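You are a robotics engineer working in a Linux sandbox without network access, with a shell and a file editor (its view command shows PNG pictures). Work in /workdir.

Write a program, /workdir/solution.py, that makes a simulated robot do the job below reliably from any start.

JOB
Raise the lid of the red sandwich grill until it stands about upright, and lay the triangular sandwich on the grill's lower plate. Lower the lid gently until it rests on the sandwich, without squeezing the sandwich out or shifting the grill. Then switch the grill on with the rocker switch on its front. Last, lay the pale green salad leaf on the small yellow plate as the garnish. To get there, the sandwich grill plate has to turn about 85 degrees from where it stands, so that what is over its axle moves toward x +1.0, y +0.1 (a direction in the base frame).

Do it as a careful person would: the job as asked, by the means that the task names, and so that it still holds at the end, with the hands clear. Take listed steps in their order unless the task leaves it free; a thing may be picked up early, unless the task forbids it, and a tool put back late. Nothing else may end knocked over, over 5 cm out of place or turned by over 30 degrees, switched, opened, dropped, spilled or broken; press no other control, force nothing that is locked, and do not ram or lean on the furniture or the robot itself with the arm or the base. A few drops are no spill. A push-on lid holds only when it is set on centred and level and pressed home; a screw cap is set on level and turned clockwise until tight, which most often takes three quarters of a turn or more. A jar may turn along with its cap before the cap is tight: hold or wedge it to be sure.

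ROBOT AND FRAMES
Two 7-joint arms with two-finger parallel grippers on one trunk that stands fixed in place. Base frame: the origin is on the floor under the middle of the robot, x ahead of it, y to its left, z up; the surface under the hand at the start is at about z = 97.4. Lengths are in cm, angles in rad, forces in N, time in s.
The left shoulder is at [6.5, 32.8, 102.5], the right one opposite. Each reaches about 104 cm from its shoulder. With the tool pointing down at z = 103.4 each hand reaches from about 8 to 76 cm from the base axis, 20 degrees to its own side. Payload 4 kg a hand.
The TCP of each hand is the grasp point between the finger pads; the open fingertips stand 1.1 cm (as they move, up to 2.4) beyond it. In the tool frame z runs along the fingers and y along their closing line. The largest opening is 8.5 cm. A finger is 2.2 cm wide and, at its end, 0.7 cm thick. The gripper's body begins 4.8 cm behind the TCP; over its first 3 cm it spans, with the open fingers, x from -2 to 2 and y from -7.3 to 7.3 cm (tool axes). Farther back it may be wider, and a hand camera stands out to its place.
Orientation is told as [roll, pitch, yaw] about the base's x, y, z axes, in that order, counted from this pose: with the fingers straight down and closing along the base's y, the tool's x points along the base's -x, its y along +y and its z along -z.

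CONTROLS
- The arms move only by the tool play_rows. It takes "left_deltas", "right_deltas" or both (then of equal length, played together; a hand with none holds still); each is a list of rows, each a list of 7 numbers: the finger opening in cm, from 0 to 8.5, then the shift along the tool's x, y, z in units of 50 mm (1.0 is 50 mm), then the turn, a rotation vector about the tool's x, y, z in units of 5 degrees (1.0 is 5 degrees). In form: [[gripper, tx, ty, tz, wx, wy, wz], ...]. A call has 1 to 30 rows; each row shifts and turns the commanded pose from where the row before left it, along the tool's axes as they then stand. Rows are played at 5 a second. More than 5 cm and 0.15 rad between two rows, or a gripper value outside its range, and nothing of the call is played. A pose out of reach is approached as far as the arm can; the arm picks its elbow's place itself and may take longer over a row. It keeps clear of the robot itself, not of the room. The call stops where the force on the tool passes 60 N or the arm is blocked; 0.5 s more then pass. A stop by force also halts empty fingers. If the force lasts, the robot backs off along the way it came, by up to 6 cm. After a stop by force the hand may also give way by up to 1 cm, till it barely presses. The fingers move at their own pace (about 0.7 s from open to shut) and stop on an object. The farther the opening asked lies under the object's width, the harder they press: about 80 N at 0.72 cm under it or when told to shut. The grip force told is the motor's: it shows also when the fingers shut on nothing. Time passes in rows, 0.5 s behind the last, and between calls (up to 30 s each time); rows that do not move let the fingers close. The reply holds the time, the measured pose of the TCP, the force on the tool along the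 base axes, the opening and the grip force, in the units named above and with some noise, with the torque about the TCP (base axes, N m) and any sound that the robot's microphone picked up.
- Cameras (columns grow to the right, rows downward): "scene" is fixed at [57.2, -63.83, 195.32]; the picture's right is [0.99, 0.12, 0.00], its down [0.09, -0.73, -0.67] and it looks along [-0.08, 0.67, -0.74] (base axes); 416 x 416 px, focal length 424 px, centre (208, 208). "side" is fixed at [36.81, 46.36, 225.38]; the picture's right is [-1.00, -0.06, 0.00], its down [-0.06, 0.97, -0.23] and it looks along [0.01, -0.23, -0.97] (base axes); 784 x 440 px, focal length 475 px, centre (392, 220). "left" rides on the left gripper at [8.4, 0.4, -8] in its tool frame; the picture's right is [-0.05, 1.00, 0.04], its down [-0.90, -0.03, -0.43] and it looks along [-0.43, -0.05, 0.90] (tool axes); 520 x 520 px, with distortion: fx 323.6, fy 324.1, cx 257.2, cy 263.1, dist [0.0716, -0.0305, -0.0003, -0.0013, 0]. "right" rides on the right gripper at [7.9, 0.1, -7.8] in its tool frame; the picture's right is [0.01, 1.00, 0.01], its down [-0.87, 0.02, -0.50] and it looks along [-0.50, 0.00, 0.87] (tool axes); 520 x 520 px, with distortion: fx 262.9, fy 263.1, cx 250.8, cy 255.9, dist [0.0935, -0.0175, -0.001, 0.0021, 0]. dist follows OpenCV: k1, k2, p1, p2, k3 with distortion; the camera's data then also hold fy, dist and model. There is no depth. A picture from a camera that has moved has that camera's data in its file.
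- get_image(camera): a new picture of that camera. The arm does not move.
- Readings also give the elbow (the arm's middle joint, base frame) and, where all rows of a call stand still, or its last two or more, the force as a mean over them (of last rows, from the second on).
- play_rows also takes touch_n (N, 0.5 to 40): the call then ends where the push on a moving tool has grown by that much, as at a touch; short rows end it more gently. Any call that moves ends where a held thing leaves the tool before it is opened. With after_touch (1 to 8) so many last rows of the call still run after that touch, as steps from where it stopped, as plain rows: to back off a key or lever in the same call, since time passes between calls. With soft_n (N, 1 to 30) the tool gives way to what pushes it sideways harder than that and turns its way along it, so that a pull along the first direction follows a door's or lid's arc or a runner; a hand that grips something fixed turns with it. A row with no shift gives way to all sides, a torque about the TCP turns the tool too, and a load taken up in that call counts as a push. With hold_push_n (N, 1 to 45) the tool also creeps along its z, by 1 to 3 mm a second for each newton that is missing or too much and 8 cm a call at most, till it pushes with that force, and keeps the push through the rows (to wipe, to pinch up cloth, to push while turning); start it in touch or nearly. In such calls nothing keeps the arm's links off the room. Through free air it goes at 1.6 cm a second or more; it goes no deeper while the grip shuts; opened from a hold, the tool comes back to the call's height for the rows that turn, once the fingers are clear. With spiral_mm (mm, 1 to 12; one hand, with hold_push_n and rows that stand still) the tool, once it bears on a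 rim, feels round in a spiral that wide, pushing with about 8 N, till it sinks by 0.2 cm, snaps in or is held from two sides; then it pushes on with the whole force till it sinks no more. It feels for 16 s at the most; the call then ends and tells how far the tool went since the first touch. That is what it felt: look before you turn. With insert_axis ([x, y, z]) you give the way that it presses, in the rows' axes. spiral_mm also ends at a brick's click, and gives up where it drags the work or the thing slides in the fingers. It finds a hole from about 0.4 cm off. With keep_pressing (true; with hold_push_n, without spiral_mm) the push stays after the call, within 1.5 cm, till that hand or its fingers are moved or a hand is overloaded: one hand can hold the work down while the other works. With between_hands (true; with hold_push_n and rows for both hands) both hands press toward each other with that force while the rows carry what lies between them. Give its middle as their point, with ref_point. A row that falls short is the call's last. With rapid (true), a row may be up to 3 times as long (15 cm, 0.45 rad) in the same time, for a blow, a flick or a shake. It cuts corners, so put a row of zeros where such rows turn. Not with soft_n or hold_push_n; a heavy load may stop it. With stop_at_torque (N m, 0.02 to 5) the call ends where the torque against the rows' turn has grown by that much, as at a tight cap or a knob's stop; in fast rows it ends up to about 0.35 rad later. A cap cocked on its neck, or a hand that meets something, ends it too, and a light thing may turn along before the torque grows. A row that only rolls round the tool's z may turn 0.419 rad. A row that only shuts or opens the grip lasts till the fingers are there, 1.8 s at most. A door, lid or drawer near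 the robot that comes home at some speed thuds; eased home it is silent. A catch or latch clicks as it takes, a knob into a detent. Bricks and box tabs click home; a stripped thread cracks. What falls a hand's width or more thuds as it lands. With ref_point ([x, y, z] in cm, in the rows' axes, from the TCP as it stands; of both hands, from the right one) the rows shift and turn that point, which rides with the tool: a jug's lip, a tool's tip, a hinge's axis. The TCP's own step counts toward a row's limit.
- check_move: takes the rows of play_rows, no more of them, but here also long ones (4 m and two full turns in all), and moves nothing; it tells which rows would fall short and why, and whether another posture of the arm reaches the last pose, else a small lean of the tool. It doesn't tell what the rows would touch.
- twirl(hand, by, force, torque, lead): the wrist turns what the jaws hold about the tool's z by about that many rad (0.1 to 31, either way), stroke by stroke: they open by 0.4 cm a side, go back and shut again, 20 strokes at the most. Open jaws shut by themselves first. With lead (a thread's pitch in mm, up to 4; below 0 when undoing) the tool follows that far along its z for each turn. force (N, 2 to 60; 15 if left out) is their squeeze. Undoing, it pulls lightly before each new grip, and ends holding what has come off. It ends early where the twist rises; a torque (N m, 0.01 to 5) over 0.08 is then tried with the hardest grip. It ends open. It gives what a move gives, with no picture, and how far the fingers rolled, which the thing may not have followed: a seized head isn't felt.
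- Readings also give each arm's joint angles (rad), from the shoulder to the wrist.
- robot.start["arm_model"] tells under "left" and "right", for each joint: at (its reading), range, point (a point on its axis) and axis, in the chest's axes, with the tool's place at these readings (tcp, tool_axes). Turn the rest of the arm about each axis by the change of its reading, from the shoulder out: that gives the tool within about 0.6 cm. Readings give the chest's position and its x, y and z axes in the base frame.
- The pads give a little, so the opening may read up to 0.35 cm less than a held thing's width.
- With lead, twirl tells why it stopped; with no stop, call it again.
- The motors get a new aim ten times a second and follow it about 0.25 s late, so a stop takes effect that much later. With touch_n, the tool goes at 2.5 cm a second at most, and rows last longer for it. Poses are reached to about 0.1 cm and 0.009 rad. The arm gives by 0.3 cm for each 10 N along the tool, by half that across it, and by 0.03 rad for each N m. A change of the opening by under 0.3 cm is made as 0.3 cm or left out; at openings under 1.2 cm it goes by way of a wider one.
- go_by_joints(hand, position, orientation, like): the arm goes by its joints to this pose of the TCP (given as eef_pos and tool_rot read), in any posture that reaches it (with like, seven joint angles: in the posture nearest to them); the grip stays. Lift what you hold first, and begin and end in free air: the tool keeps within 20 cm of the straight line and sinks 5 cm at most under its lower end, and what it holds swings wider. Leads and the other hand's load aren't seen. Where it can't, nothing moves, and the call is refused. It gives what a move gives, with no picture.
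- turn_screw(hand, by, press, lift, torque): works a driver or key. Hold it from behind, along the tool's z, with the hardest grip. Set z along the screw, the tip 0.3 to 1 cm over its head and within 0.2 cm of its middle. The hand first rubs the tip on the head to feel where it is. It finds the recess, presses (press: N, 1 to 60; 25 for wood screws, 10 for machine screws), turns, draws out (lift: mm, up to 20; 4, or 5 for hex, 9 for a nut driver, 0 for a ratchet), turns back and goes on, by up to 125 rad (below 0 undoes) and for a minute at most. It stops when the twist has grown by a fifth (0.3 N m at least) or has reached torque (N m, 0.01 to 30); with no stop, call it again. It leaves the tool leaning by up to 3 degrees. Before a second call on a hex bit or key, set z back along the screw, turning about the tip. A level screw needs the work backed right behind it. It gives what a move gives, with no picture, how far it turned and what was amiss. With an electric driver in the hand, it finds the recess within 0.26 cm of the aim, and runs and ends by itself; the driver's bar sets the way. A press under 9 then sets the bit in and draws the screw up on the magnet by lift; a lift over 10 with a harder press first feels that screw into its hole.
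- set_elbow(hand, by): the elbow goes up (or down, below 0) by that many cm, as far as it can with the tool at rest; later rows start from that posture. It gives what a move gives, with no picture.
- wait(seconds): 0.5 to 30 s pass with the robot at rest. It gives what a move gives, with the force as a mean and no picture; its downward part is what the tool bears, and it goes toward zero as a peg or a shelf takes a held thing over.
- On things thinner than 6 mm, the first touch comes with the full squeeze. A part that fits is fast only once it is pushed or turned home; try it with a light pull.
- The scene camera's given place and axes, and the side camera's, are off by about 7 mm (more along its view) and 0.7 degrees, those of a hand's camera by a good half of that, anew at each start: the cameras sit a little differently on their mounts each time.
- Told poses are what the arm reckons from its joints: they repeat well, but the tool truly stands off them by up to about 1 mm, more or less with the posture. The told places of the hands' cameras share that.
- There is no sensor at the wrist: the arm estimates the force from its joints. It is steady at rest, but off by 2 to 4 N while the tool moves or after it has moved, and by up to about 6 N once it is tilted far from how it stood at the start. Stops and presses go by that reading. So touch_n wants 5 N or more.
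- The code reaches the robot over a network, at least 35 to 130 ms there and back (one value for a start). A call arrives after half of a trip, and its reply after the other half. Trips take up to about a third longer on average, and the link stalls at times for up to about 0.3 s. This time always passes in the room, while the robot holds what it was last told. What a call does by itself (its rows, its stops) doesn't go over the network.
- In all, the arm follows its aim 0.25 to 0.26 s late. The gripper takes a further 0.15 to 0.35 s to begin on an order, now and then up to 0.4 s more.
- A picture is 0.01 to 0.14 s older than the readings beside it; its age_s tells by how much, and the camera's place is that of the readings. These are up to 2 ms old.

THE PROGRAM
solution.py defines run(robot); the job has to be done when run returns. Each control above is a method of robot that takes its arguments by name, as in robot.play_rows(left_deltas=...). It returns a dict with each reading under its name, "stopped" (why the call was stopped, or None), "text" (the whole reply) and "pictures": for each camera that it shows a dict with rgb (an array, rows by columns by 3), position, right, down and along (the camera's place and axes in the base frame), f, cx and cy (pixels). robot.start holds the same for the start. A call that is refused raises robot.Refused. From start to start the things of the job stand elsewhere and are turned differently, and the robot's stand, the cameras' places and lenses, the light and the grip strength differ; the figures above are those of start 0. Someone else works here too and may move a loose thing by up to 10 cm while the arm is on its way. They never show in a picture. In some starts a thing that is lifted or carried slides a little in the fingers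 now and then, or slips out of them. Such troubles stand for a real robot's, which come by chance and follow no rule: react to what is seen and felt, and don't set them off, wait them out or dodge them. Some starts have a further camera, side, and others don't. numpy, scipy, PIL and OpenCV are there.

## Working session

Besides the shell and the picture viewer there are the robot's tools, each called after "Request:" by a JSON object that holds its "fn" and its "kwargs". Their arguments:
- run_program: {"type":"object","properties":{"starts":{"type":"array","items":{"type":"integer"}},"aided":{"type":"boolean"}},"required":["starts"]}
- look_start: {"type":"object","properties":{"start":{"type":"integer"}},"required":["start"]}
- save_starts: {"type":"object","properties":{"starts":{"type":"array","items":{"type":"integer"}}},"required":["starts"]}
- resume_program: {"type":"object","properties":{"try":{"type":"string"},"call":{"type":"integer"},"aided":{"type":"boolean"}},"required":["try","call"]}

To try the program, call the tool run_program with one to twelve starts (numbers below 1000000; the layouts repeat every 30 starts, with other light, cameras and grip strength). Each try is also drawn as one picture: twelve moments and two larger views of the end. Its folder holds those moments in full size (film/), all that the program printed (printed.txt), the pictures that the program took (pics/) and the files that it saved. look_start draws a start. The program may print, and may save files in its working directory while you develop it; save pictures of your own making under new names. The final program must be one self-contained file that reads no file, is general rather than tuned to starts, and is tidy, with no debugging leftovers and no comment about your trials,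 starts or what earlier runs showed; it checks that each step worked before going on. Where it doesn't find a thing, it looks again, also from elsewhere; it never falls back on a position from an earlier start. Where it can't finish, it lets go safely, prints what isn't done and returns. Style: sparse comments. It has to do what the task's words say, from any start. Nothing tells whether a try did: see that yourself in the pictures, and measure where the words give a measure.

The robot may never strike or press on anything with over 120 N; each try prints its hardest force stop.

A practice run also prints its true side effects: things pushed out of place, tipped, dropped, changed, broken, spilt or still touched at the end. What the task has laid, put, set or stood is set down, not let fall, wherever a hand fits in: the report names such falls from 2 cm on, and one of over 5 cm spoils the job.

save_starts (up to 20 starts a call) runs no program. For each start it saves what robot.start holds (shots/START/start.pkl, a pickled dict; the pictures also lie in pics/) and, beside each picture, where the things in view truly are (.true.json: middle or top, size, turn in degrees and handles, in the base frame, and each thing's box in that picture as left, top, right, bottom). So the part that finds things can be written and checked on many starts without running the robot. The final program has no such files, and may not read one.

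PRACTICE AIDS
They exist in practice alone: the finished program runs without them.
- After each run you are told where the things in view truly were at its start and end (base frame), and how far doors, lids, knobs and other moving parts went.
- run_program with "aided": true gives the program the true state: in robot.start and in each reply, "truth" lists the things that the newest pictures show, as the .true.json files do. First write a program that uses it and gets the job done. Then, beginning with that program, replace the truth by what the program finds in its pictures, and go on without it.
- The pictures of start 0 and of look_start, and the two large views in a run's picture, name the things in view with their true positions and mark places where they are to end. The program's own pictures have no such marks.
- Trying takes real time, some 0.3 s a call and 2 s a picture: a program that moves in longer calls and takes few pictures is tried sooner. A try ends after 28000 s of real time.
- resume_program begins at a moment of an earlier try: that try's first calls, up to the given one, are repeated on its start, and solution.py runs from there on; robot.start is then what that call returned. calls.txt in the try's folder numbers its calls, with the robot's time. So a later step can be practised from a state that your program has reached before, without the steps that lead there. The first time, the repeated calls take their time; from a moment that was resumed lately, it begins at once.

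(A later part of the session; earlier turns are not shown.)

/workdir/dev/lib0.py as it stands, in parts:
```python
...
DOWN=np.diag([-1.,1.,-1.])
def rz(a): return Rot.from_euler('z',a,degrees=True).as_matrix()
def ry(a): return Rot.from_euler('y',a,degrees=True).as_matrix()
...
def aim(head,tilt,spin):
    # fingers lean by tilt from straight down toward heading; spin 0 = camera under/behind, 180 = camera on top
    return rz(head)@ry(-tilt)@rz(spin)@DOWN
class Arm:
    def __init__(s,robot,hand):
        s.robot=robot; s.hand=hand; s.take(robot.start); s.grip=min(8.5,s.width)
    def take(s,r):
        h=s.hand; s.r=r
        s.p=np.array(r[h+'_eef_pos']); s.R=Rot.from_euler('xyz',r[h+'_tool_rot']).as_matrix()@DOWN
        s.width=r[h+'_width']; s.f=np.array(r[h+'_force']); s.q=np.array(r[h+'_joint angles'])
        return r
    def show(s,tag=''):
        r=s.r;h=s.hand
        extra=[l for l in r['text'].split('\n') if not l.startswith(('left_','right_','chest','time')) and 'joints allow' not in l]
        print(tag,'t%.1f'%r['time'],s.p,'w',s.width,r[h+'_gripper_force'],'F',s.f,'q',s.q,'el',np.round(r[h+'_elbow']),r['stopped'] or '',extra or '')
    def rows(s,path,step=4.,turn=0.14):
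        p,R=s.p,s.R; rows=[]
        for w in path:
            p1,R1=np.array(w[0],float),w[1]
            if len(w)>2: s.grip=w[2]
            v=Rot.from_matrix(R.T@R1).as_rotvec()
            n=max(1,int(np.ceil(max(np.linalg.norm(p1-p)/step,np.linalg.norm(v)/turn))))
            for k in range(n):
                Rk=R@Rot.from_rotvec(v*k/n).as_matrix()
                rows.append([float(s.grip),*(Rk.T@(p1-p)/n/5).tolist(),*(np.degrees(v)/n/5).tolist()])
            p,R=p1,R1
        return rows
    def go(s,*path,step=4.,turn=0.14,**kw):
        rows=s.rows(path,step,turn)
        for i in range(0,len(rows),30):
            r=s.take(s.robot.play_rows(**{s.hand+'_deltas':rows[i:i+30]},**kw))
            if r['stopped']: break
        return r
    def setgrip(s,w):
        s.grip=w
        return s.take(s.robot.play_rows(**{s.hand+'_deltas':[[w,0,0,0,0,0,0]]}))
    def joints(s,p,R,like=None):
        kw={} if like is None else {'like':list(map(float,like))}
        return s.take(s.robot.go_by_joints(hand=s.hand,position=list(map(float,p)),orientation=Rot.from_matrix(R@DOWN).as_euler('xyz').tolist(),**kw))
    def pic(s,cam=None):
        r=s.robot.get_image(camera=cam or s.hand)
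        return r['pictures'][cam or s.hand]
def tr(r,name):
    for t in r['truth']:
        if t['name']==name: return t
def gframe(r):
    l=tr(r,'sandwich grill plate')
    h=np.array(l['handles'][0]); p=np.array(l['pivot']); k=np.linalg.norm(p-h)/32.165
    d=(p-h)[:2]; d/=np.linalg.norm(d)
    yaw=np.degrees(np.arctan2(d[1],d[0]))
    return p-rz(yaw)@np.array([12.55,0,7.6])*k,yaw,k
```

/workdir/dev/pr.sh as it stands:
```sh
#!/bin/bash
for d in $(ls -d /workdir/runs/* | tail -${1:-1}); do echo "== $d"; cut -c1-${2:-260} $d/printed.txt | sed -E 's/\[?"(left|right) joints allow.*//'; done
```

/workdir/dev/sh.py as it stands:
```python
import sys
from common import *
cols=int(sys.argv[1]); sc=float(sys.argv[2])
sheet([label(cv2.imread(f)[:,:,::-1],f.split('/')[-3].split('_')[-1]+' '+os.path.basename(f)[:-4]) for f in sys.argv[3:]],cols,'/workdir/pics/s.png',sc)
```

```bash
cd /workdir; python3 - <<'E'
s=open('dev/lib0.py').read()
s=s.replace("s.grip=min(8.5,s.width)","s.grip=min(8.5,s.width); s.sync()\n    def sync(s): s.cp,s.cR=s.p,s.R")
s=s.replace("p,R=s.p,s.R; rows=[]","p,R=s.cp,s.cR; rows=[]").replace("        return rows","        s.cp,s.cR=p,R\n        return rows")
s=s.replace("if r['stopped']: break","if r['stopped'] or 'out of reach' in r['text']: s.sync(); break")
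s=s.replace("return s.take(s.robot.go_by_joints(hand=s.hand,position=list(map(float,p)),orientation=Rot.from_matrix(R@DOWN).as_euler('xyz').tolist(),**kw))","s.take(s.robot.go_by_joints(hand=s.hand,position=list(map(float,p)),orientation=Rot.from_matrix(R@DOWN).as_euler('xyz').tolist(),**kw)); s.sync()")
s=s.replace("s.p,'w'","s.p,'e',s.p-s.cp,'w'").replace(",'el',np.round(r[h+'_elbow'])","")
open('dev/lib0.py','w').write(s)
E
cat dev/lib0.py > solution.py; cat >> solution.py <<'E'
def run(robot):
    L=Arm(robot,'left'); Q=Arm(robot,'right')
    o,yaw,k=gframe(robot.start); G=rz(yaw); g=lambda *a:o+k*G@np.array(a,float)
    bar=lambda th:o+k*G@(np.array([12.55,0,7.6])+ry(th)@np.array([-32.13,0,1.5]))
    rad=lambda th:G@ry(th+2.7)@np.array([-1,0,0])
    ori=lambda t:aim(yaw,np.interp(t,[0,45,65,85,100],[35,45,62,78,82]),90)
    def lid(): 
        t=tr(L.r,'sandwich grill plate'); return (t['now'],t['pivot'],(np.array(t['handles'][0])-L.p)@L.R) if t else None
    def th(n,A=L):
        t=tr(A.r,n); return t and (t['centre'],t.get('yaw'),t.get('tilt'),t.get('size'),t.get('now'))
    L.go((L.p+[0,0,8],L.R))
    L.joints([45,25,122],aim(0,20,90),[0,0,0,1.6,0,1.2,0]); L.show('canon'); L.pic('scene')
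    R=ori(0)
    L.go((bar(0)-8*R[:,2],R,5.5)); L.sync()
    L.go((bar(0)-0.3*R[:,2],R),step=2); L.show('in')
    L.setgrip(2.3*k-0.2)
    def swing(a):
        for prev,t1 in zip(a,a[1:]):
            L.go(*[(bar(t)-0.3*ori(t)[:,2]-0.08*rad(t)*(t>55),ori(t)) for t in np.linspace(prev,t1,6)[1:]])
            print('th',t1,'Fr %.1f er %.2f'%(L.f@rad(t1),(L.p-L.cp)@rad(t1)),L.f,L.width,lid(),[l for l in L.r['text'].split('\n') if 'sound' in l or 'heard' in l])
    swing([0,15,30,45,60,70,80,90,98.5])
    L.setgrip(5); L.show(); print(lid())
    L.go((L.p-28*L.R[:,2],L.R),(g(-28,10,28),aim(yaw,20,90),8.5)); L.sync()
    s=tr(robot.start,'sandwich'); c=np.array(s['centre']); c[2]=o[2]+2.3
    hd=(s['yaw']+90)%180-90
    R=aim(hd,25,180)
    L.go((c+[0,0,14],R)); L.show('hover'); L.pic(); L.sync()
    L.go((c+[0,0,6],R)); L.pic(); L.sync()
    L.go((c,R),step=1); L.show('down'); L.pic(); print(th('sandwich'))
    W=s['size'][1]
    for w in [W+0.2,W-0.15]:
        L.setgrip(w); L.show('grip %.2f'%w); print(th('sandwich'))
    L.pic()
    L.go((c+[0,0,2],R),step=1); L.show('lift'); print(th('sandwich'))
    if th('sandwich')[0][2]<s['centre'][2]+1:
        L.go((c,R),step=1); L.setgrip(W-0.45); L.show('harder');L.go((c+[0,0,2],R),step=1); L.show('lift'); print(th('sandwich'))
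    L.go((c+[0,0,9],R),step=2)
    R=aim(yaw-45,25,180); q=g(-3,0,6.3)+[0,0,2.3]
    L.go((g(-24,5,6.3)+[0,0,5],R),(q+[0,0,2.5],R),step=2.5); L.show('over'); print(th('sandwich')); L.pic()
    L.go((q+[0,0,0.1],R),step=0.7); L.show('put'); print(th('sandwich'))
    L.setgrip(8.5); print(th('sandwich'))
    L.go((q-6*R[:,2],R),step=1.5); L.pic(); L.go((g(-25,5,20),R),(g(-28,0,28),aim(yaw,30,90))); L.pic(); print(th('sandwich'))
    R=ori(100)
    L.go((bar(100)-32*R[:,2],R,5),(bar(100)-6*R[:,2],R)); L.sync(); L.pic()
    L.go((bar(100)-0.3*R[:,2],R),step=1.5); L.show('in'); L.setgrip(2.3*k-0.2); L.show()
    swing([100,90,80,70,60,45,35])
    L.setgrip(3.5); L.show('cage'); print(lid())
    swing([35,30,28,26,24,22,20,18]); print(th('sandwich')); L.pic()
    L.setgrip(6); L.show(); print(lid(),th('sandwich'))
    L.go((L.p-8*L.R[:,2],L.R),step=2); L.pic(); print(lid(),th('sandwich'))
    R=aim(yaw,55,90); sw=g(-14.85,-11.75,2.3)-2.4*R[:,2]
    L.go((g(-30,-11,20),R,0),(sw-4*G[:,0],R)); L.show('sw'); L.sync(); L.pic()
    L.go((sw+0.3*G[:,0],R),step=0.2,touch_n=8); L.show('press'); print(th('sandwich grill switch'),lid(),L.p-sw); L.pic()
    L.go((sw-4*G[:,0],R)); L.pic(); L.go((g(-30,-11,20),R),(g(-32,20,25),aim(0,20,90),8.5))
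    Q.take(L.r); Q.go((Q.p+[0,0,8],Q.R)); Q.joints([42,-20,122],aim(20,10,180),[0,0,0,1.6,0,1.2,0]); Q.show('canon'); Q.pic()
    s=tr(robot.start,'endive leaf'); c=np.array(s['centre']); c[2]=o[2]+2.45
    R=aim((s['yaw']+90-45+90)%180-90+45,0,180)
    Q.go((c+[0,0,10],R,7)); Q.pic(); Q.sync(); Q.go((c,R),step=1.5); Q.show('down')
    W=s['size'][0]
    for w in [W+0.3,W,W-0.3]:
        Q.setgrip(w); Q.show('grip %.2f'%w); print(th('endive leaf',Q))
    Q.go((c+[0,0,5],R),step=1.5); Q.show('up'); print(th('endive leaf',Q)); Q.pic()
    p=np.array(tr(robot.start,'used plate')['centre']); p[2]=c[2]
    Q.go((p+[0,0,5],R),(p+[0,0,1.2],R),step=2); Q.show('put'); print(th('endive leaf',Q)); Q.setgrip(6.5); print(th('endive leaf',Q))
    Q.go((p+[0,0,15],R)); Q.pic()
    print(' '*1600)
E
```

```text
(no output)
```

Request:
{"fn": "run_program", "kwargs": {"starts": [0], "aided": true}}

```text
start 0: the program ran to its end; ended at 133 s after 82 calls; force stops 0; side effects: none; picture: runs/006_start0/film.png
truly, at the start (base frame, cm): sandwich grill plate middle [69.9, 21.1, 107.4], turned to -0.0 degrees (shut 0.0, open 100.0); sandwich middle [37.3, 52.9, 99.8], turned 25.0 degrees; sandwich grill switch middle [58.9, 8.3, 100.4], turned to -7.0 degrees (shut -7.0, open 7.0); endive leaf middle [43.3, 7.8, 98.2], turned -133.0 degrees; used plate middle [47.8, -14.9, 98.5], turned -123.0 degrees; rice cup middle [50.2, -32.4, 102.0], turned -136.0 degrees; toaster oven temperature dial middle [56.3, 54.0, 118.0], turned to 0.0 degrees (shut 0.0, open 270.0); toaster oven timer dial middle [56.3, 54.0, 107.4], turned to 0.0 degrees (shut 0.0, open 270.0); rice cooker heat dial middle [61.8, -20.4, 103.0], turned to 210.0 degrees (shut 210.0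, open 0.0); can cupboard drawer middle [52.8, 37.2, 82.0], slid to 0.0 (shut 0.0, open 43.6); popping corn cup middle [68.8, -43.3, 102.0], turned -52.0 degrees; sandwich grill middle [72.4, 21.3, 101.0], turned -85.0 degrees; rice cooker lid middle [75.7, -19.2, 120.4], turned -85.0 degrees; rice cooker middle [75.7, -19.2, 107.6], turned -85.0 degrees
truly, at the end (base frame, cm): sandwich grill plate middle [70.8, 21.1, 110.5], turned to 12.4 degrees (shut 0.0, open 100.0); sandwich middle [68.4, 19.9, 105.8]; second sandwich grill plate top [70.6, 21.1, 103.7], turned -85.0 degrees; sandwich grill switch middle [58.9, 8.3, 100.4], turned to -7.0 degrees (shut -7.0, open 7.0); endive leaf middle [47.8, -14.8, 98.9], turned -134.0 degrees; used plate middle [47.8, -14.9, 98.5], turned -123.0 degrees; rice cooker heat dial middle [61.8, -20.4, 103.0], turned to 210.0 degrees (shut 210.0, open 0.0); rice cup middle [50.2, -32.4, 102.0], turned -136.0 degrees; toaster oven temperature dial middle [56.3, 54.0, 118.0], turned to 0.0 degrees (shut 0.0, open 270.0); toaster oven timer dial middle [56.3, 54.0, 107.4], turned to 0.0 degrees (shut 0.0, open 270.0); rice cooker lid middle [75.7, -19.2, 120.4], turned -85.0 degrees; rice cooker middle [75.7, -19.2, 107.6], turned -85.0 degrees; popping corn cup middle [68.8, -43.3, 102.0], turned -52.0 degrees; sandwich grill middle [72.4, 21.3, 101.0], turned -85.0 degrees; toaster oven door middle [55.7, 77.6, 112.8], turned to -0.0 degrees (shut 0.0, open 88.0)
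truly, parts that move: sandwich grill plate turns from 0 (shut) to 100 (open) degrees: -0 at the start, -0 to 100 on the way, 12.4 at the end; sandwich grill switch turns from -7 (shut) to 7 (open) degrees: -7 at the start, -7 to -6.8 on the way, -7 at the end; toaster oven temperature dial turns from 0 (shut) to 270 (open) degrees: 0 at the start, 0 to 0 on the way, 0 at the end; toaster oven timer dial turns from 0 (shut) to 270 (open) degrees: 0 at the start, 0 to 0 on the way, 0 at the end; rice cooker heat dial turns from 210 (shut) to 0 (open) degrees: 210 at the start, 210 to 210 on the way, 210 at the end; can cupboard drawer slides from 0 (shut) to 436 (open) mm: 0 at the start, 0 to 0 on the way, 0 at the end; toaster oven door turns from 0 (shut) to 88 (open) degrees: -0 at the start, -0 to -0 on the way, -0 at the end
 1.37 -1.47]  
([43.3, 7.8, 98.2], -133.0, 0, [4.7, 12.5, 1.7], None)
grip 4.40 t124.0 [ 43.37   7.82 100.12] e [0.07 0.02 0.27] w 4.51 4.6 F [1.1 1.3 3.9] q [ 0.95  0.61  0.24  1.16 -0.15  1.38 -1.47]  
([43.3, 7.9, 98.3], -134.0, 0, [4.7, 12.5, 1.7], None)
up t125.4 [ 43.37   7.74 104.9 ] e [ 0.07 -0.06  0.05] w 4.45 0.3 F [ 0.7  2.1 -1.4] q [ 0.94  0.59  0.24  1.03 -0.14  1.52 -1.48]  
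([43.3, 7.8, 102.9], -134.0, 0, [4.7, 12.5, 1.7], None)
put t129.2 [ 47.87 -14.79 100.88] e [0. 0. 0.] w 4.45 0.1 F [-0.1  1.   1.8] q [ 0.63  0.39  0.33  1.51 -0.13  1.26 -1.03] stopped in row 14 (right hand): the held thing left the tool; the commanded pose is now the measured one ['stopped in row 14 (right hand): the held thing left the tool; the commanded pose is now the measured one']
([47.8, -14.8, 99.0], -134.0, 2, [4.7, 12.5, 1.7], None)
([47.8, -14.8, 98.9], -134.0, 2, [4.7, 12.5, 1.7], None)
```

```bash
cd /workdir; dev/pr.sh 1 300; d=$(ls -d runs/* | tail -1); python3 dev/sh.py 5 0.65 $(ls $PWD/$d/pics/*.png | grep -v 000_ | tail -20)
```

```text
== /workdir/runs/006_start0
canon t5.4 [ 45.01  24.99 122.03] e [0. 0. 0.] w 8.51 0.1 F [-0.5  0.2 -0.9] q [ 1.02 -0.06  0.7   1.4   0.14  1.46  1.26]  
in t8.2 [ 52.75  19.52 106.69] e [ 0.02  0.04 -0.06] w 5.52 0.1 F [-1.   1.4  0.5] q [0.96 0.09 0.54 1.9  0.41 0.67 0.78]  
th 15 Fr 4.9 er 0.20 [-6.3  1.2 -3.3] 2.32 (14.5, [84.9, 22.4, 105.0], array([-0.15,  0.  ,  0.52])) []
th 30 Fr 4.7 er 0.40 [-7.   1.1 -2. ] 2.32 (29.7, [84.9, 22.4, 105.0], array([-0.17,  0.02,  0.64])) []
th 45 Fr 3.7 er 0.38 [-5.4  2.7  0.3] 2.32 (44.9, [84.9, 22.4, 105.0], array([-0.18, -0.04,  0.65])) []
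th 60 Fr -0.2 er 0.13 [-2.5  1.3 -1.5] 2.27 (59.9, [84.9, 22.4, 105.0], array([-0.16, -0.04,  0.36])) []
th 70 Fr 0.5 er 0.05 [-1.9  2.   0. ] 2.27 (69.8, [84.9, 22.4, 105.0], array([-0.09, -0.  ,  0.19])) []
th 80 Fr -2.1 er 0.05 [-2.1  4.8 -2.3] 2.27 (79.7, [84.9, 22.4, 105.0], array([-0.11, -0.01,  0.16])) []
th 90 Fr -1.6 er 0.06 [-0.7  6.9 -1.6] 2.27 (89.7, [84.9, 22.4, 105.0], array([-0.12, -0.05,  0.11])) []
th 98.5 Fr 1.4 er 0.10 [-0.3  5.1  1.4] 2.27 (97.8, [84.9, 22.4, 105.0], array([-0.1 , -0.05, -0.04])) []
 t24.4 [ 90.74  22.8  136.65] e [-0.06 -0.13  0.13] w 5.04 0.0 F [-1.2  4.4 -1. ] q [0.41 0.64 0.46 0.81 0.17 0.36 1.13]  
(100.0, [84.9, 22.4, 105.0], array([-0.11, -0.03,  1.18]))
hover t32.6 [ 37.32  52.99 113.76] e [0.02 0.09 0.06] w 8.51 0.1 F [ 0.   2.9 -0.3] q [ 1.81  0.22  2.7   1.82 -0.31  1.13  0.52]  
down t35.9 [37.32 52.94 99.8 ] e [0.02 0.04 0.1 ] w 8.51 0.1 F [-1.9  1.3  0.8] q [ 1.8   0.1   2.58  2.2  -0.33  0.63  0.56]  
([37.3, 52.9, 99.8], 25.0, 0, [14.9, 7.7, 4.8], None)
grip 7.90 t37.2 [37.3  52.92 99.79] e [0.   0.02 0.09] w 7.92 0.1 F [-1.8  1.3  1.2] q [ 1.8   0.1   2.58  2.21 -0.33  0.63  0.56]  
([38.0, 51.6, 99.8], None, None, None, None)
grip 7.55 t38.6 [37.3  52.91 99.81] e [0.   0.01 0.11] w 7.53 0.5 F [-1.8  0.9  1.5] q [ 1.8   0.1   2.58  2.2  -0.33  0.63  0.56]  
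([38.0, 51.6, 99.8], None, None, None, None)
lift t39.7 [ 37.26  52.9  101.89] e [-0.04  0.    0.19] w 7.53 0.9 F [-0.2  1.8 -0.1] q [ 1.85  0.13  2.65  2.15 -0.32  0.71  0.55]  
([38.0, 51.6, 99.8], None, None, None, None)
harder t42.0 [37.3  52.93 99.84] e [0.   0.03 0.14] w 7.28 2.0 F [-0.9 -0.1  1.4] q [ 1.84  0.09  2.62  2.2  -0.31  0.63  0.55]  
lift t43.0 [ 37.25  52.95 101.81] e [-0.05  0.05  0.11] w 7.25 1.0 F [-1.6  1.6  0.1] q [ 1.82  0.13  2.62  2.15 -0.32  0.71  0.56]  
([37.9, 51.7, 101.5], None, None, None, None)
over t49.6 [ 69.41  21.01 108.45] e [-0.    0.01 -0.05] w 7.25 0.9 F [ 1.4 -0.1 -0.7] q [ 2.8  -0.63  2.39  1.1   0.24  1.15  0.42]  
([68.5, 19.9, 108.1], None, None, None, None)
put t51.1 [ 69.45  21.02 106.19] e [0.04 0.02 0.09] w 7.25 1.3 F [1.4 0.2 0.3] q [ 2.8  -0.63  2.41  1.16  0.23  1.08  0.43]  
([68.5, 19.9, 106.0], None, None, None, None)
([68.5, 19.9, 106.0], None, None, None, None)
([68.5, 19.9, 106.0], None, None, None, None)
in t62.8 [ 91.67  22.99 136.48] e [ 0.04 -0.02  0.06] w 5.04 0.0 F [-1.4  6.5 -0.1] q [ 0.49  0.69  0.72  0.78 -0.2   0.36  1.32]  
 t65.1 [ 91.64  22.93 136.44] e [ 0.01 -0.08  0.02] w 2.32 22.2 F [-2.2  6.3 -2. ] q [ 0.49  0.69  0.72  0.78 -0.19  0.36  1.32]  
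th 90 Fr -7.7 er 0.05 [ 0.   6.5 -7.7] 2.27 (89.8, [84.9, 22.4, 105.0], array([-0.03, -0.07,  0.09])) []
th 80 Fr -8.7 er -0.11 [ 2.8  6.  -8.3] 2.27 (79.4, [84.9, 22.4, 105.0], array([-0.06, -0.04, -0.2 ])) []
th 70 Fr -13.4 er -0.26 [  3.6   5.9 -12.8] 2.27 (69.7, [84.9, 22.4, 105.0], array([-0.03, -0.07, -0.2 ])) []
th 60 Fr -13.9 er -0.08 [  4.6   6.  -13. ] 2.27 (60.2, [84.9, 22.4, 105.0], array([-0.06, -0.02,  0.05])) []
th 45 Fr -7.8 er 0.30 [ 3.   4.  -7.5] 2.32 (45.9, [84.9, 22.4, 105.0], array([-0.04, -0.05,  0.54])) []
th 35 Fr 0.5 er 0.41 [-1.8  6.2 -0.8] 2.32 (35.6, [84.9, 22.4, 105.0], array([-0.04,  0.04,  0.63])) []
cage t77.2 [ 59.2   19.97 125.49] e [-0.14 -0.11  0.61] w 3.47 1.6 F [-3.4  3.4 -2.7] q [1.18 0.11 0.87 1.38 0.24 1.01 1.08]  
(34.5, [84.9, 22.4, 105.0], array([-0.12,  0.6 ,  0.8 ]))
th 30 Fr -1.1 er 0.07 [-1.1  2.7 -3.4] 3.47 (29.0, [84.9, 22.4, 105.0], array([-0.15,  0.62,  0.52])) []
th 28 Fr -0.4 er 0.06 [-1.4  1.9 -2.8] 3.47 (27.0, [84.9, 22.4, 105.0], array([-0.17,  0.62,  0.48])) []
th 26 Fr 0.6 er 0.03 [-2.3  2.2 -2.6] 3.47 (25.1, [84.9, 22.4, 105.0], array([-0.19,  0.64,  0.52])) []
th 24 Fr 2.1 er 0.06 [-3.8  3.4 -2.2] 3.47 (23.0, [84.9, 22.4, 105.0], array([-0.14,  0.59,  0.56])) []
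th 22 Fr 1.1 er 0.05 [-2.1  1.6 -1.7] 3.47 (20.9, [84.9, 22.4, 105.0], array([-0.22,  0.63,  0.61])) []
th 20 Fr 0.4 er 0.08 [-1.8  2.1 -2.8] 3.47 (18.9, [84.9, 22.4, 105.0], array([-0.14,  0.57,  0.66])) []
th 18 Fr 0.9 er 0.09 [-2.3  2.1 -2.9] 3.47 (16.8, [84.9, 22.4, 105.0], array([-0.19,  0.6 ,  0.74])) []
([68.5, 19.9, 106.0], None, None, None, None)
 t89.9 [ 54.71  19.52 116.8 ] e [-0.03 -0.15  0.21] w 5.99 0.9 F [-1.   3.  -1.4] q [1.24 0.04 0.81 1.66 0.39 0.89 0.88]  
(14.3, [84.9, 22.4, 105.0], array([-0.13,  1.89,  1.56])) ([68.5, 19.9, 105.9], None, None, None, None)
(12.4, [84.9, 22.4, 105.0], array([-0.31,  2.84, 10.16])) ([68.4, 19.9, 105.8], None, None, None, None)
sw t95.6 [ 52.78   7.5  101.2 ] e [ 0.05 -0.19  0.12] w 0.0 64.0 F [-1.2  4.2  0.4] q [ 1.23  0.35  0.41  2.08  1.43  0.62 -0.59]  
press t101.0 [ 56.49   7.97 101.24] e [0. 0. 0.] w 0.0 64.2 F [-3.1  2.7  0.9] q [ 1.14  0.38  0.42  2.01  1.43  0.54 -0.53] stopped in row 22 (left hand): the force on the tool changed by as much as was asked; the commanded pose now lies on the row's line, as far along as the tool got ["stopped in 
([58.9, 8.3, 100.4], None, None, None, -6.8) (12.4, [84.9, 22.4, 105.0], array([-11.79,  -9.06,  -8.3 ])) [-0.22 -0.08  0.16]
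canon t115.3 [ 41.99 -20.06 122.03] e [0. 0. 0.] w 8.51 0.0 F [ 1.2 -0.7  0.5] q [ 0.38  0.05  0.05  1.26 -0.01  1.65  0.01]  
down t119.9 [43.31  7.82 99.84] e [ 0.01  0.02 -0.01] w 7.03 0.0 F [-1.1  1.6  0. ] q [ 0.95  0.62  0.24  1.15 -0.14  1.38 -1.48]  
grip 5.00 t121.3 [43.32  7.81 99.87] e [0.02 0.01 0.02] w 5.01 0.1 F [-0.3  1.3 -0.9] q [ 0.95  0.61  0.24  1.16 -0.15  1.37 -1.48]  
([43.3, 7.8, 98.2], -133.0, 0, [4.7, 12.5, 1.7], None)
grip 4.70 t122.6 [43.32  7.81 99.87] e [0.02 0.01 0.02] w 4.73 0.1 F [ 0.1  1.  -0.4] q [ 0.95  0.61  0.24  1.16 -0.15  1.37 -1.47]  
([43.3, 7.8, 98.2], -133.0, 0, [4.7, 12.5, 1.7], None)
grip 4.40 t124.0 [ 43.37   7.82 100.12] e [0.07 0.02 0.27] w 4.51 4.6 F [1.1 1.3 3.9] q [ 0.95  0.61  0.24  1.16 -0.15  1.38 -1.47]  
([43.3, 7.9, 98.3], -134.0, 0, [4.7, 12.5, 1.7], None)
up t125.4 [ 43.37   7.74 104.9 ] e [ 0.07 -0.06  0.05] w 4.45 0.3 F [ 0.7  2.1 -1.4] q [ 0.94  0.59  0.24  1.03 -0.14  1.52 -1.48]  
([43.3, 7.8, 102.9], -134.0, 0, [4.7, 12.5, 1.7], None)
put t129.2 [ 47.87 -14.79 100.88] e [0. 0. 0.] w 4.45 0.1 F [-0.1  1.   1.8] q [ 0.63  0.39  0.33  1.51 -0.13  1.26 -1.03] stopped in row 14 (right hand): the held thing left the tool; the commanded pose is now the measured one ['stopped in row 14 (right hand): the held thing left the tool; the comm
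([47.8, -14.8, 99.0], -134.0, 2, [4.7, 12.5, 1.7], None)
([47.8, -14.8, 98.9], -134.0, 2, [4.7, 12.5, 1.7], None)
                                                                                                                                                                                                                                                                                                            
```

View /workdir/pics/s.png

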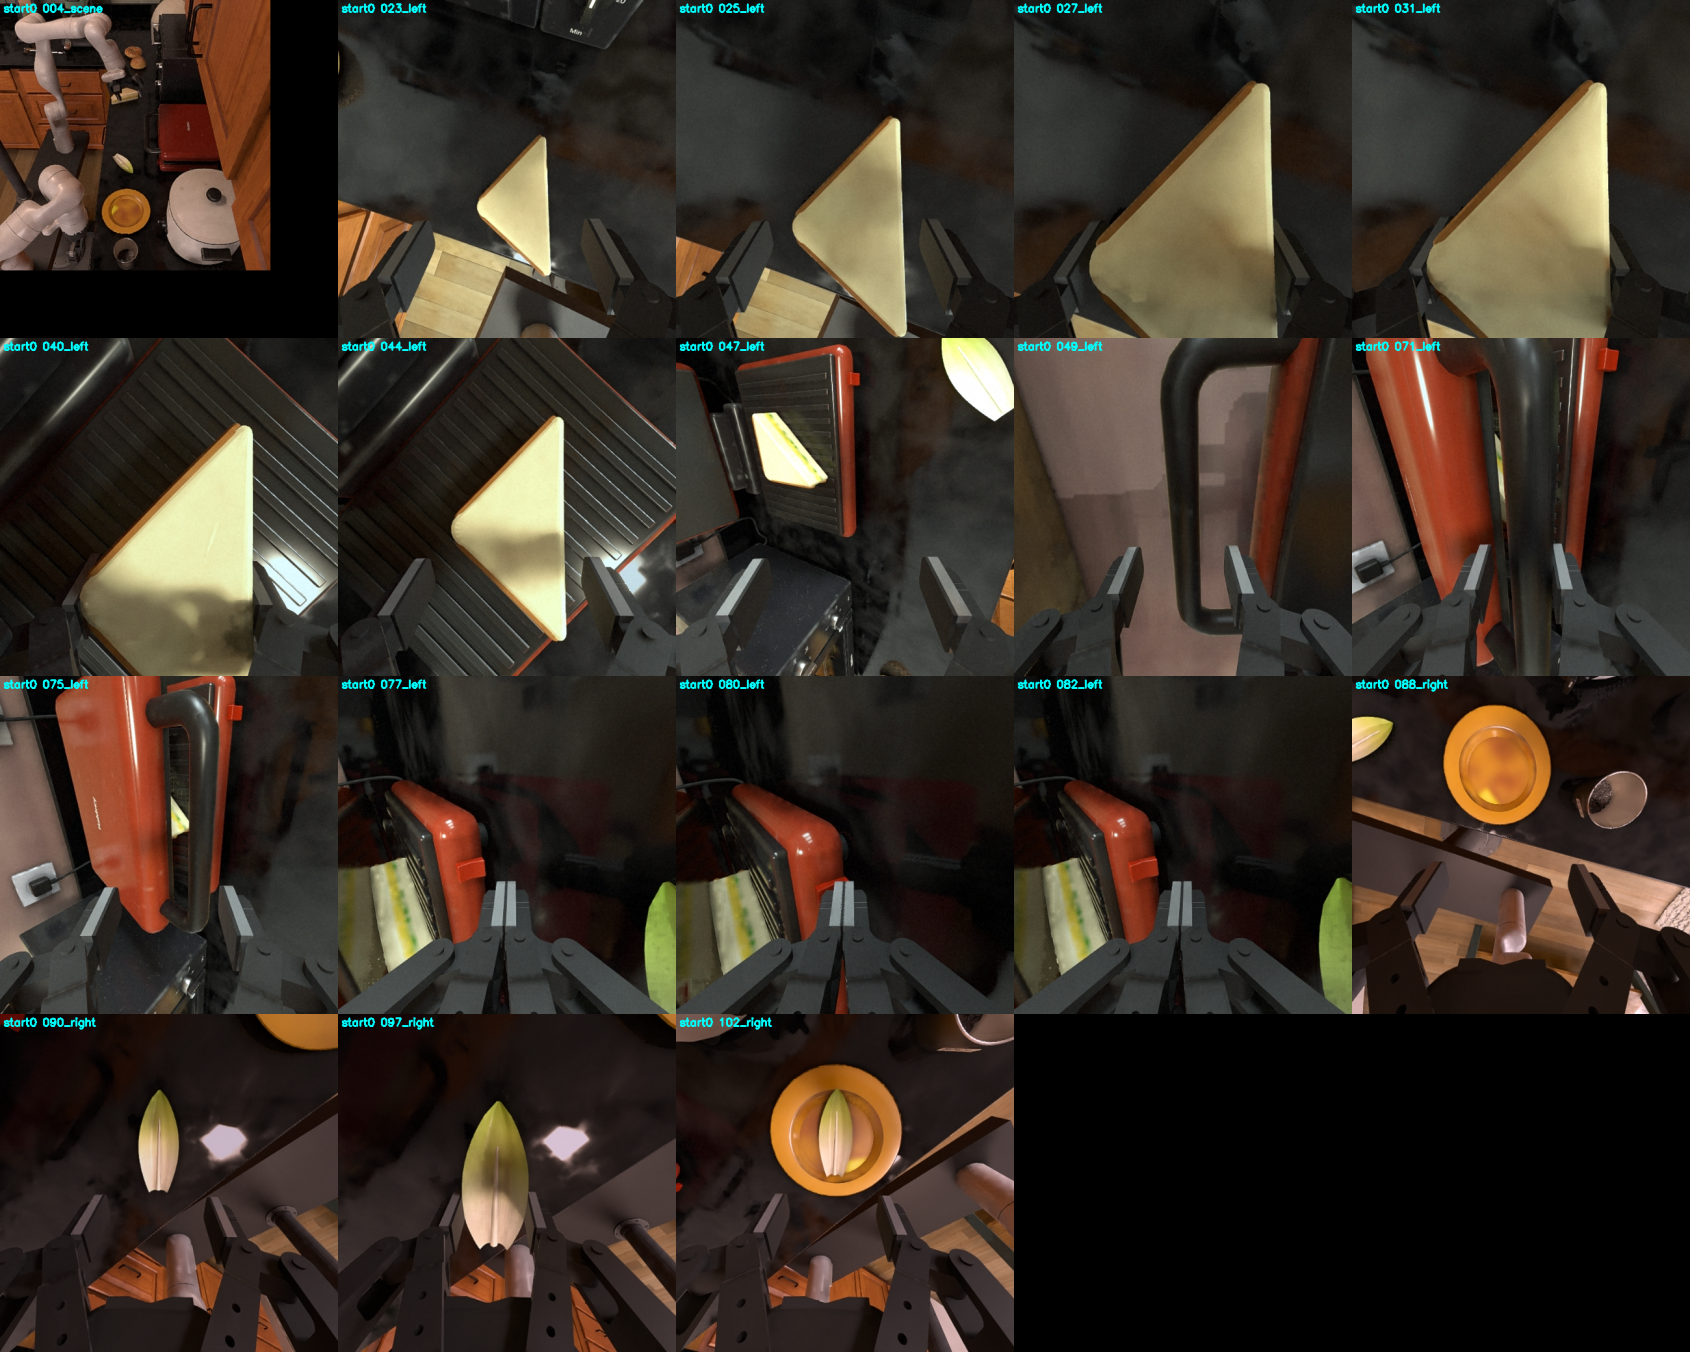

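```bash
cd /workdir; cat dev/lib0.py > solution.py; cat >> solution.py <<'E'
def run(robot):
    L=Arm(robot,'left'); Q=Arm(robot,'right')
    o,yaw,k=gframe(robot.start); G=rz(yaw); g=lambda *a:o+k*G@np.array(a,float)
    hard=k>0.95
    def th(n,A=L):
        t=tr(A.r,n); return t and (t['centre'],t.get('yaw'),t.get('tilt'),t.get('size'),t.get('now'))
    def brief(A,n,tag): print(tag,'w',A.width,'gf',A.r[A.hand+'_gripper_force'],'F',A.f,'e',A.p-A.cp,th(n,A),[l for l in A.r['text'].split('\n') if not l.startswith(('left','right','chest','time'))])
    L.go((L.p+[0,0,8],L.R))
    L.joints([45,25,122],aim(0,20,90),[0,0,0,1.6,0,1.2,0]); L.show('canon'); L.pic('scene')
    s=tr(robot.start,'sandwich'); c=np.array(s['centre']); c[2]=o[2]+2.3
    hd=(s['yaw']+90)%180-90
    R=aim(hd,10,180)
    L.go((c+[0,0,14],R)); L.sync()
    s=tr(L.r,'sandwich'); c=np.array(s['centre']); c[2]=o[2]+2.3
    L.go((c+[0,0,7],R),(c,R),step=2)
    W=s['size'][1]
    for d in [0.1,0.45,0.8,1.15]+[1.5,1.85,2.2,2.6]*int(hard):
        L.setgrip(W-d); brief(L,'sandwich',d)
    L.pic()
    L.go((c+[0,0,2],R),step=1); brief(L,'sandwich','lift')
    L.go((c,R),step=1); L.setgrip(8.5); L.go((c+[0,0,14],R)); L.pic(); brief(L,'sandwich','after')
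    L.go((g(-30,25,25),aim(0,20,120)))
    Q.take(L.r); Q.go((Q.p+[0,0,8],Q.R)); Q.joints([42,-20,122],aim(20,10,180),[0,0,0,1.6,0,1.2,0]); Q.show('canon')
    s=tr(robot.start,'endive leaf'); c=np.array(s['centre']); c[2]=o[2]+2.45
    R=aim((s['yaw']+90-45+90)%180-90+45,0,180)
    Q.go((c+[0,0,10],R,7)); Q.sync(); Q.go((c,R),step=1.5)
    W=s['size'][0]
    for d in [0,0.35,0.7,1.05]+[1.4,1.75,2.1]*int(hard):
        Q.setgrip(W-d); brief(Q,'endive leaf',d)
    Q.go((c+[0,0,5],R),step=1.5); brief(Q,'endive leaf','up'); Q.pic()
    p=np.array(tr(robot.start,'used plate')['centre']); p[2]=c[2]
    Q.go((p+[0,0,5],R),(p+[0,0,1.5],R),step=2); brief(Q,'endive leaf','put')
    Q.go((p+[0,0,1.0],R),step=2); brief(Q,'endive leaf','put'); Q.setgrip(6.5); brief(Q,'endive leaf','open')
    Q.go((p+[0,0,15],R)); Q.pic()
    R=aim(yaw+15,75,180); sw=g(-14.85,-11.75,2.3)-2.4*R[:,2]-0.9*R[:,0]
    Q.go((sw-8*G[:,0]+[0,0,12],R,0),(sw-8*G[:,0],R),(sw-2*G[:,0],R)); Q.show('sw'); Q.sync(); Q.pic()
    for d in np.arange(-0.5,0.7,0.1):
        Q.go((sw+d*G[:,0],R)); brief(Q,'sandwich grill switch','%.1f'%d)
        if th('sandwich grill switch',Q)[-1]>5: break
    Q.go((sw-2*G[:,0],R)); Q.pic(); Q.go((sw-8*G[:,0],R,8)); Q.pic()
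    print(' '*1600)
E
```

```text
(no output)
```

Request:
{"fn": "run_program", "kwargs": {"starts": [0,2], "aided": true}}

```text
start 0: the program ran to its end; ended at 78 s after 56 calls; force stops 0; side effects: none; picture: runs/007_start0/film.png
truly, at the start (base frame, cm): sandwich grill plate middle [69.9, 21.1, 107.4], turned to -0.0 degrees (shut 0.0, open 100.0); sandwich middle [37.3, 52.9, 99.8], turned 25.0 degrees; sandwich grill switch middle [58.9, 8.3, 100.4], turned to -7.0 degrees (shut -7.0, open 7.0); endive leaf middle [43.3, 7.8, 98.2], turned -133.0 degrees; used plate middle [47.8, -14.9, 98.5], turned -123.0 degrees; rice cup middle [50.2, -32.4, 102.0], turned -136.0 degrees; toaster oven temperature dial middle [56.3, 54.0, 118.0], turned to 0.0 degrees (shut 0.0, open 270.0); toaster oven timer dial middle [56.3, 54.0, 107.4], turned to 0.0 degrees (shut 0.0, open 270.0); rice cooker heat dial middle [61.8, -20.4, 103.0], turned to 210.0 degrees (shut 210.0, open 0.0); can cupboard drawer middle [52.8, 37.2, 82.0], slid to 0.0 (shut 0.0, open 43.6); popping corn cup middle [68.8, -43.3, 102.0], turned -52.0 degrees; sandwich grill middle [72.4, 21.3, 101.0], turned -85.0 degrees; rice cooker lid middle [75.7, -19.2, 120.4], turned -85.0 degrees; rice cooker middle [75.7, -19.2, 107.6], turned -85.0 degrees
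truly, at the end (base frame, cm): sandwich grill plate middle [69.9, 21.1, 107.4], turned to -0.0 degrees (shut 0.0, open 100.0); sandwich middle [38.0, 51.8, 99.8]; sandwich grill switch middle [58.9, 8.3, 100.4], turned to -7.0 degrees (shut -7.0, open 7.0); endive leaf middle [45.0, 9.2, 98.2], turned -116.0 degrees; used plate middle [47.8, -14.9, 98.5], turned -123.0 degrees; toaster oven temperature dial middle [56.3, 54.0, 118.0], turned to 0.0 degrees (shut 0.0, open 270.0); toaster oven timer dial middle [56.3, 54.0, 107.4], turned to 0.0 degrees (shut 0.0, open 270.0); sandwich grill middle [72.4, 21.3, 101.0], turned -85.0 degrees; rice cooker heat dial middle [61.8, -20.4, 103.0], turned to 210.0 degrees (shut 210.0, open 0.0); can cupboard drawer middle [52.8, 37.2, 82.0], slid to 0.0 (shut 0.0, open 43.6); rice cooker middle [75.7, -19.2, 107.6], turned -85.0 degrees; rice cup middle [50.2, -32.4, 102.0], turned -136.0 degrees; toaster oven door middle [55.7, 77.6, 112.8], turned to -0.0 degrees (shut 0.0, open 88.0); rice cooker lid middle [75.7, -19.2, 120.4], turned -85.0 degrees
truly, parts that move: sandwich grill plate turns from 0 (shut) to 100 (open) degrees: -0 at the start, -0 to -0 on the way, -0 at the end; sandwich grill switch turns from -7 (shut) to 7 (open) degrees: -7 at the start, -7 to -7 on the way, -7 at the end; toaster oven temperature dial turns from 0 (shut) to 270 (open) degrees: 0 at the start, 0 to 0 on the way, 0 at the end; toaster oven timer dial turns from 0 (shut) to 270 (open) degrees: 0 at the start, 0 to 0 on the way, 0 at the end; rice cooker heat dial turns from 210 (shut) to 0 (open) degrees: 210 at the start, 210 to 210 on the way, 210 at the end; can cupboard drawer slides from 0 (shut) to 436 (open) mm: 0 at the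 start, 0 to 0 on the way, 0 at the end; toaster oven door turns from 0 (shut) to 88 (open) degrees: -0 at the start, -0 to -0 on the way, -0 at the end
one, None, None, -7.0) []
-0.1 w 0.0 gf 62.4 F [-10.7  -2.9  23.4] e [-0.36  0.18  0.64] ([58.9, 8.3, 100.4], None, None, None, -7.0) []
-0.0 w 0.0 gf 62.6 F [-9.4 -1.9 21.3] e [-0.33  0.18  0.71] ([58.9, 8.3, 100.4], None, None, None, -7.0) []
0.1 w 0.0 gf 62.6 F [-9.2 -1.3 20. ] e [-0.31  0.16  0.71] ([58.9, 8.3, 100.4], None, None, None, -7.0) []
0.2 w 0.0 gf 62.2 F [-9.8 -1.7 20.5] e [-0.34  0.16  0.7 ] ([58.9, 8.3, 100.4], None, None, None, -7.0) []
0.3 w 0.0 gf 62.4 F [-10.8  -2.1  20.6] e [-0.41  0.15  0.7 ] ([58.9, 8.3, 100.4], None, None, None, -7.0) []
0.4 w 0.0 gf 62.5 F [-12.5  -2.8  20.7] e [-0.5   0.16  0.7 ] ([58.9, 8.3, 100.4], None, None, None, -7.0) []
0.5 w 0.0 gf 62.0 F [-14.8  -4.   21.3] e [-0.59  0.15  0.7 ] ([58.9, 8.3, 100.4], None, None, None, -7.0) []
0.6 w 0.0 gf 62.1 F [-14.8  -4.   21.1] e [-0.69  0.14  0.7 ] ([58.9, 8.3, 100.4], None, None, None, -7.0) []

start 2: the program ran to its end; ended at 82 s after 49 calls; force stops 0; side effects: none; picture: runs/007_start2/film.png
truly, at the start (base frame, cm): sandwich grill plate middle [68.9, 4.4, 95.4], turned to -0.0 degrees (shut 0.0, open 100.0); sandwich middle [42.4, 36.7, 88.8], turned 106.0 degrees; sandwich grill switch middle [57.8, -5.5, 89.3], turned to -7.0 degrees (shut -7.0, open 7.0); endive leaf middle [43.4, 6.1, 87.3], turned 95.0 degrees; used plate middle [42.9, -18.6, 87.6], turned 15.0 degrees; rice cup middle [43.3, -39.0, 90.7], turned -134.0 degrees; toaster oven temperature dial middle [60.5, 34.7, 104.8], turned to 0.0 degrees (shut 0.0, open 270.0); toaster oven timer dial middle [60.5, 34.7,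 95.5], turned to 0.0 degrees (shut 0.0, open 270.0); rice cooker heat dial middle [57.3, -30.9, 91.6], turned to 210.0 degrees (shut 210.0, open 0.0); rice cooker lid middle [69.6, -31.3, 106.9], turned -92.0 degrees; popping corn cup middle [51.0, -57.2, 90.7], turned -90.0 degrees; toaster oven door middle [62.6, 55.3, 100.2], turned to -0.0 degrees (shut 0.0, open 88.0); rice cooker middle [69.6, -31.3, 95.6], turned -92.0 degrees; bread roll middle [44.4, 62.5, 88.9]
truly, at the end (base frame, cm): sandwich grill plate middle [68.9, 4.4, 95.4], turned to -0.0 degrees (shut 0.0, open 100.0); sandwich middle [42.0, 39.5, 88.8]; sandwich grill switch middle [57.8, -5.5, 89.3], turned to -7.0 degrees (shut -7.0, open 7.0); endive leaf middle [42.5, -19.1, 88.1], turned 95.0 degrees; used plate middle [42.9, -18.9, 87.6], turned 16.0 degrees; toaster oven temperature dial middle [60.5, 34.7, 104.8], turned to 0.0 degrees (shut 0.0, open 270.0); toaster oven timer dial middle [60.5, 34.7, 95.5], turned to 0.0 degrees (shut 0.0, open 270.0); sandwich grill middle [71.1, 4.4, 89.8], turned -92.0 degrees; rice cooker heat dial middle [57.3, -30.9, 91.6], turned to 210.0 degrees (shut 210.0, open 0.0); can cupboard drawer middle [55.7, 20.4, 73.1], slid to 0.0 (shut 0.0, open 38.4); rice cooker middle [69.6, -31.3, 95.6], turned -92.0 degrees; rice cup middle [43.3, -39.0, 90.7], turned -134.0 degrees; toaster oven door middle [62.6, 55.3, 100.2], turned to -0.0 degrees (shut 0.0, open 88.0); rice cooker lid middle [69.6, -31.3, 106.9], turned -92.0 degrees; bread roll middle [44.5, 62.4, 89.2], turned -69.0 degrees; sandwich grill cord middle [89.2, -6.3, 90.5]
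truly, parts that move: sandwich grill plate turns from 0 (shut) to 100 (open) degrees: -0 at the start, -0 to -0 on the way, -0 at the end; sandwich grill switch turns from -7 (shut) to 7 (open) degrees: -7 at the start, -7 to -7 on the way, -7 at the end; toaster oven temperature dial turns from 0 (shut) to 270 (open) degrees: 0 at the start, 0 to 0 on the way, 0 at the end; toaster oven timer dial turns from 0 (shut) to 270 (open) degrees: 0 at the start, 0 to 0 on the way, 0 at the end; rice cooker heat dial turns from 210 (shut) to 0 (open) degrees: 210 at the start, 210 to 210 on the way, 210 at the end; toaster oven door turns from 0 (shut) to 88 (open) degrees: -0 at the start, -0 to -0 on the way, -0 at the end; can cupboard drawer slides from 0 (shut) to 384 (open) mm: 0 at the start, 0 to 0 on the way, 0 at the end
, None, -7.0) []
-0.1 w 0.0 gf 74.4 F [-21.    0.1  34.3] e [-0.48  0.13  1.05] ([57.8, -5.5, 89.3], None, None, None, -7.0) []
-0.0 w 0.0 gf 74.8 F [-21.4   0.2  34.5] e [-0.57  0.12  1.04] ([57.8, -5.5, 89.3], None, None, None, -7.0) []
0.1 w 0.0 gf 74.5 F [-20.7  -0.3  34.6] e [-0.54  0.12  1.06] ([57.8, -5.5, 89.3], None, None, None, -7.0) []
0.2 w 0.0 gf 74.7 F [-20.5  -0.2  34.5] e [-0.49  0.11  1.08] ([57.8, -5.5, 89.3], None, None, None, -7.0) []
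0.3 w 0.0 gf 74.3 F [-21.   -0.5  34.8] e [-0.56  0.11  1.08] ([57.8, -5.5, 89.3], None, None, None, -7.0) []
0.4 w 0.0 gf 74.8 F [-20.2  -0.1  35. ] e [-0.51  0.08  1.07] ([57.8, -5.5, 89.3], None, None, None, -7.0) []
0.5 w 0.0 gf 74.6 F [-22.   -1.   35.3] e [-0.52  0.1   1.04] ([57.8, -5.5, 89.3], None, None, None, -7.0) []
0.6 w 0.0 gf 75.1 F [-22.9  -0.9  36. ] e [-0.6   0.1   1.03] ([57.8, -5.5, 89.3], None, None, None, -7.0) []
```

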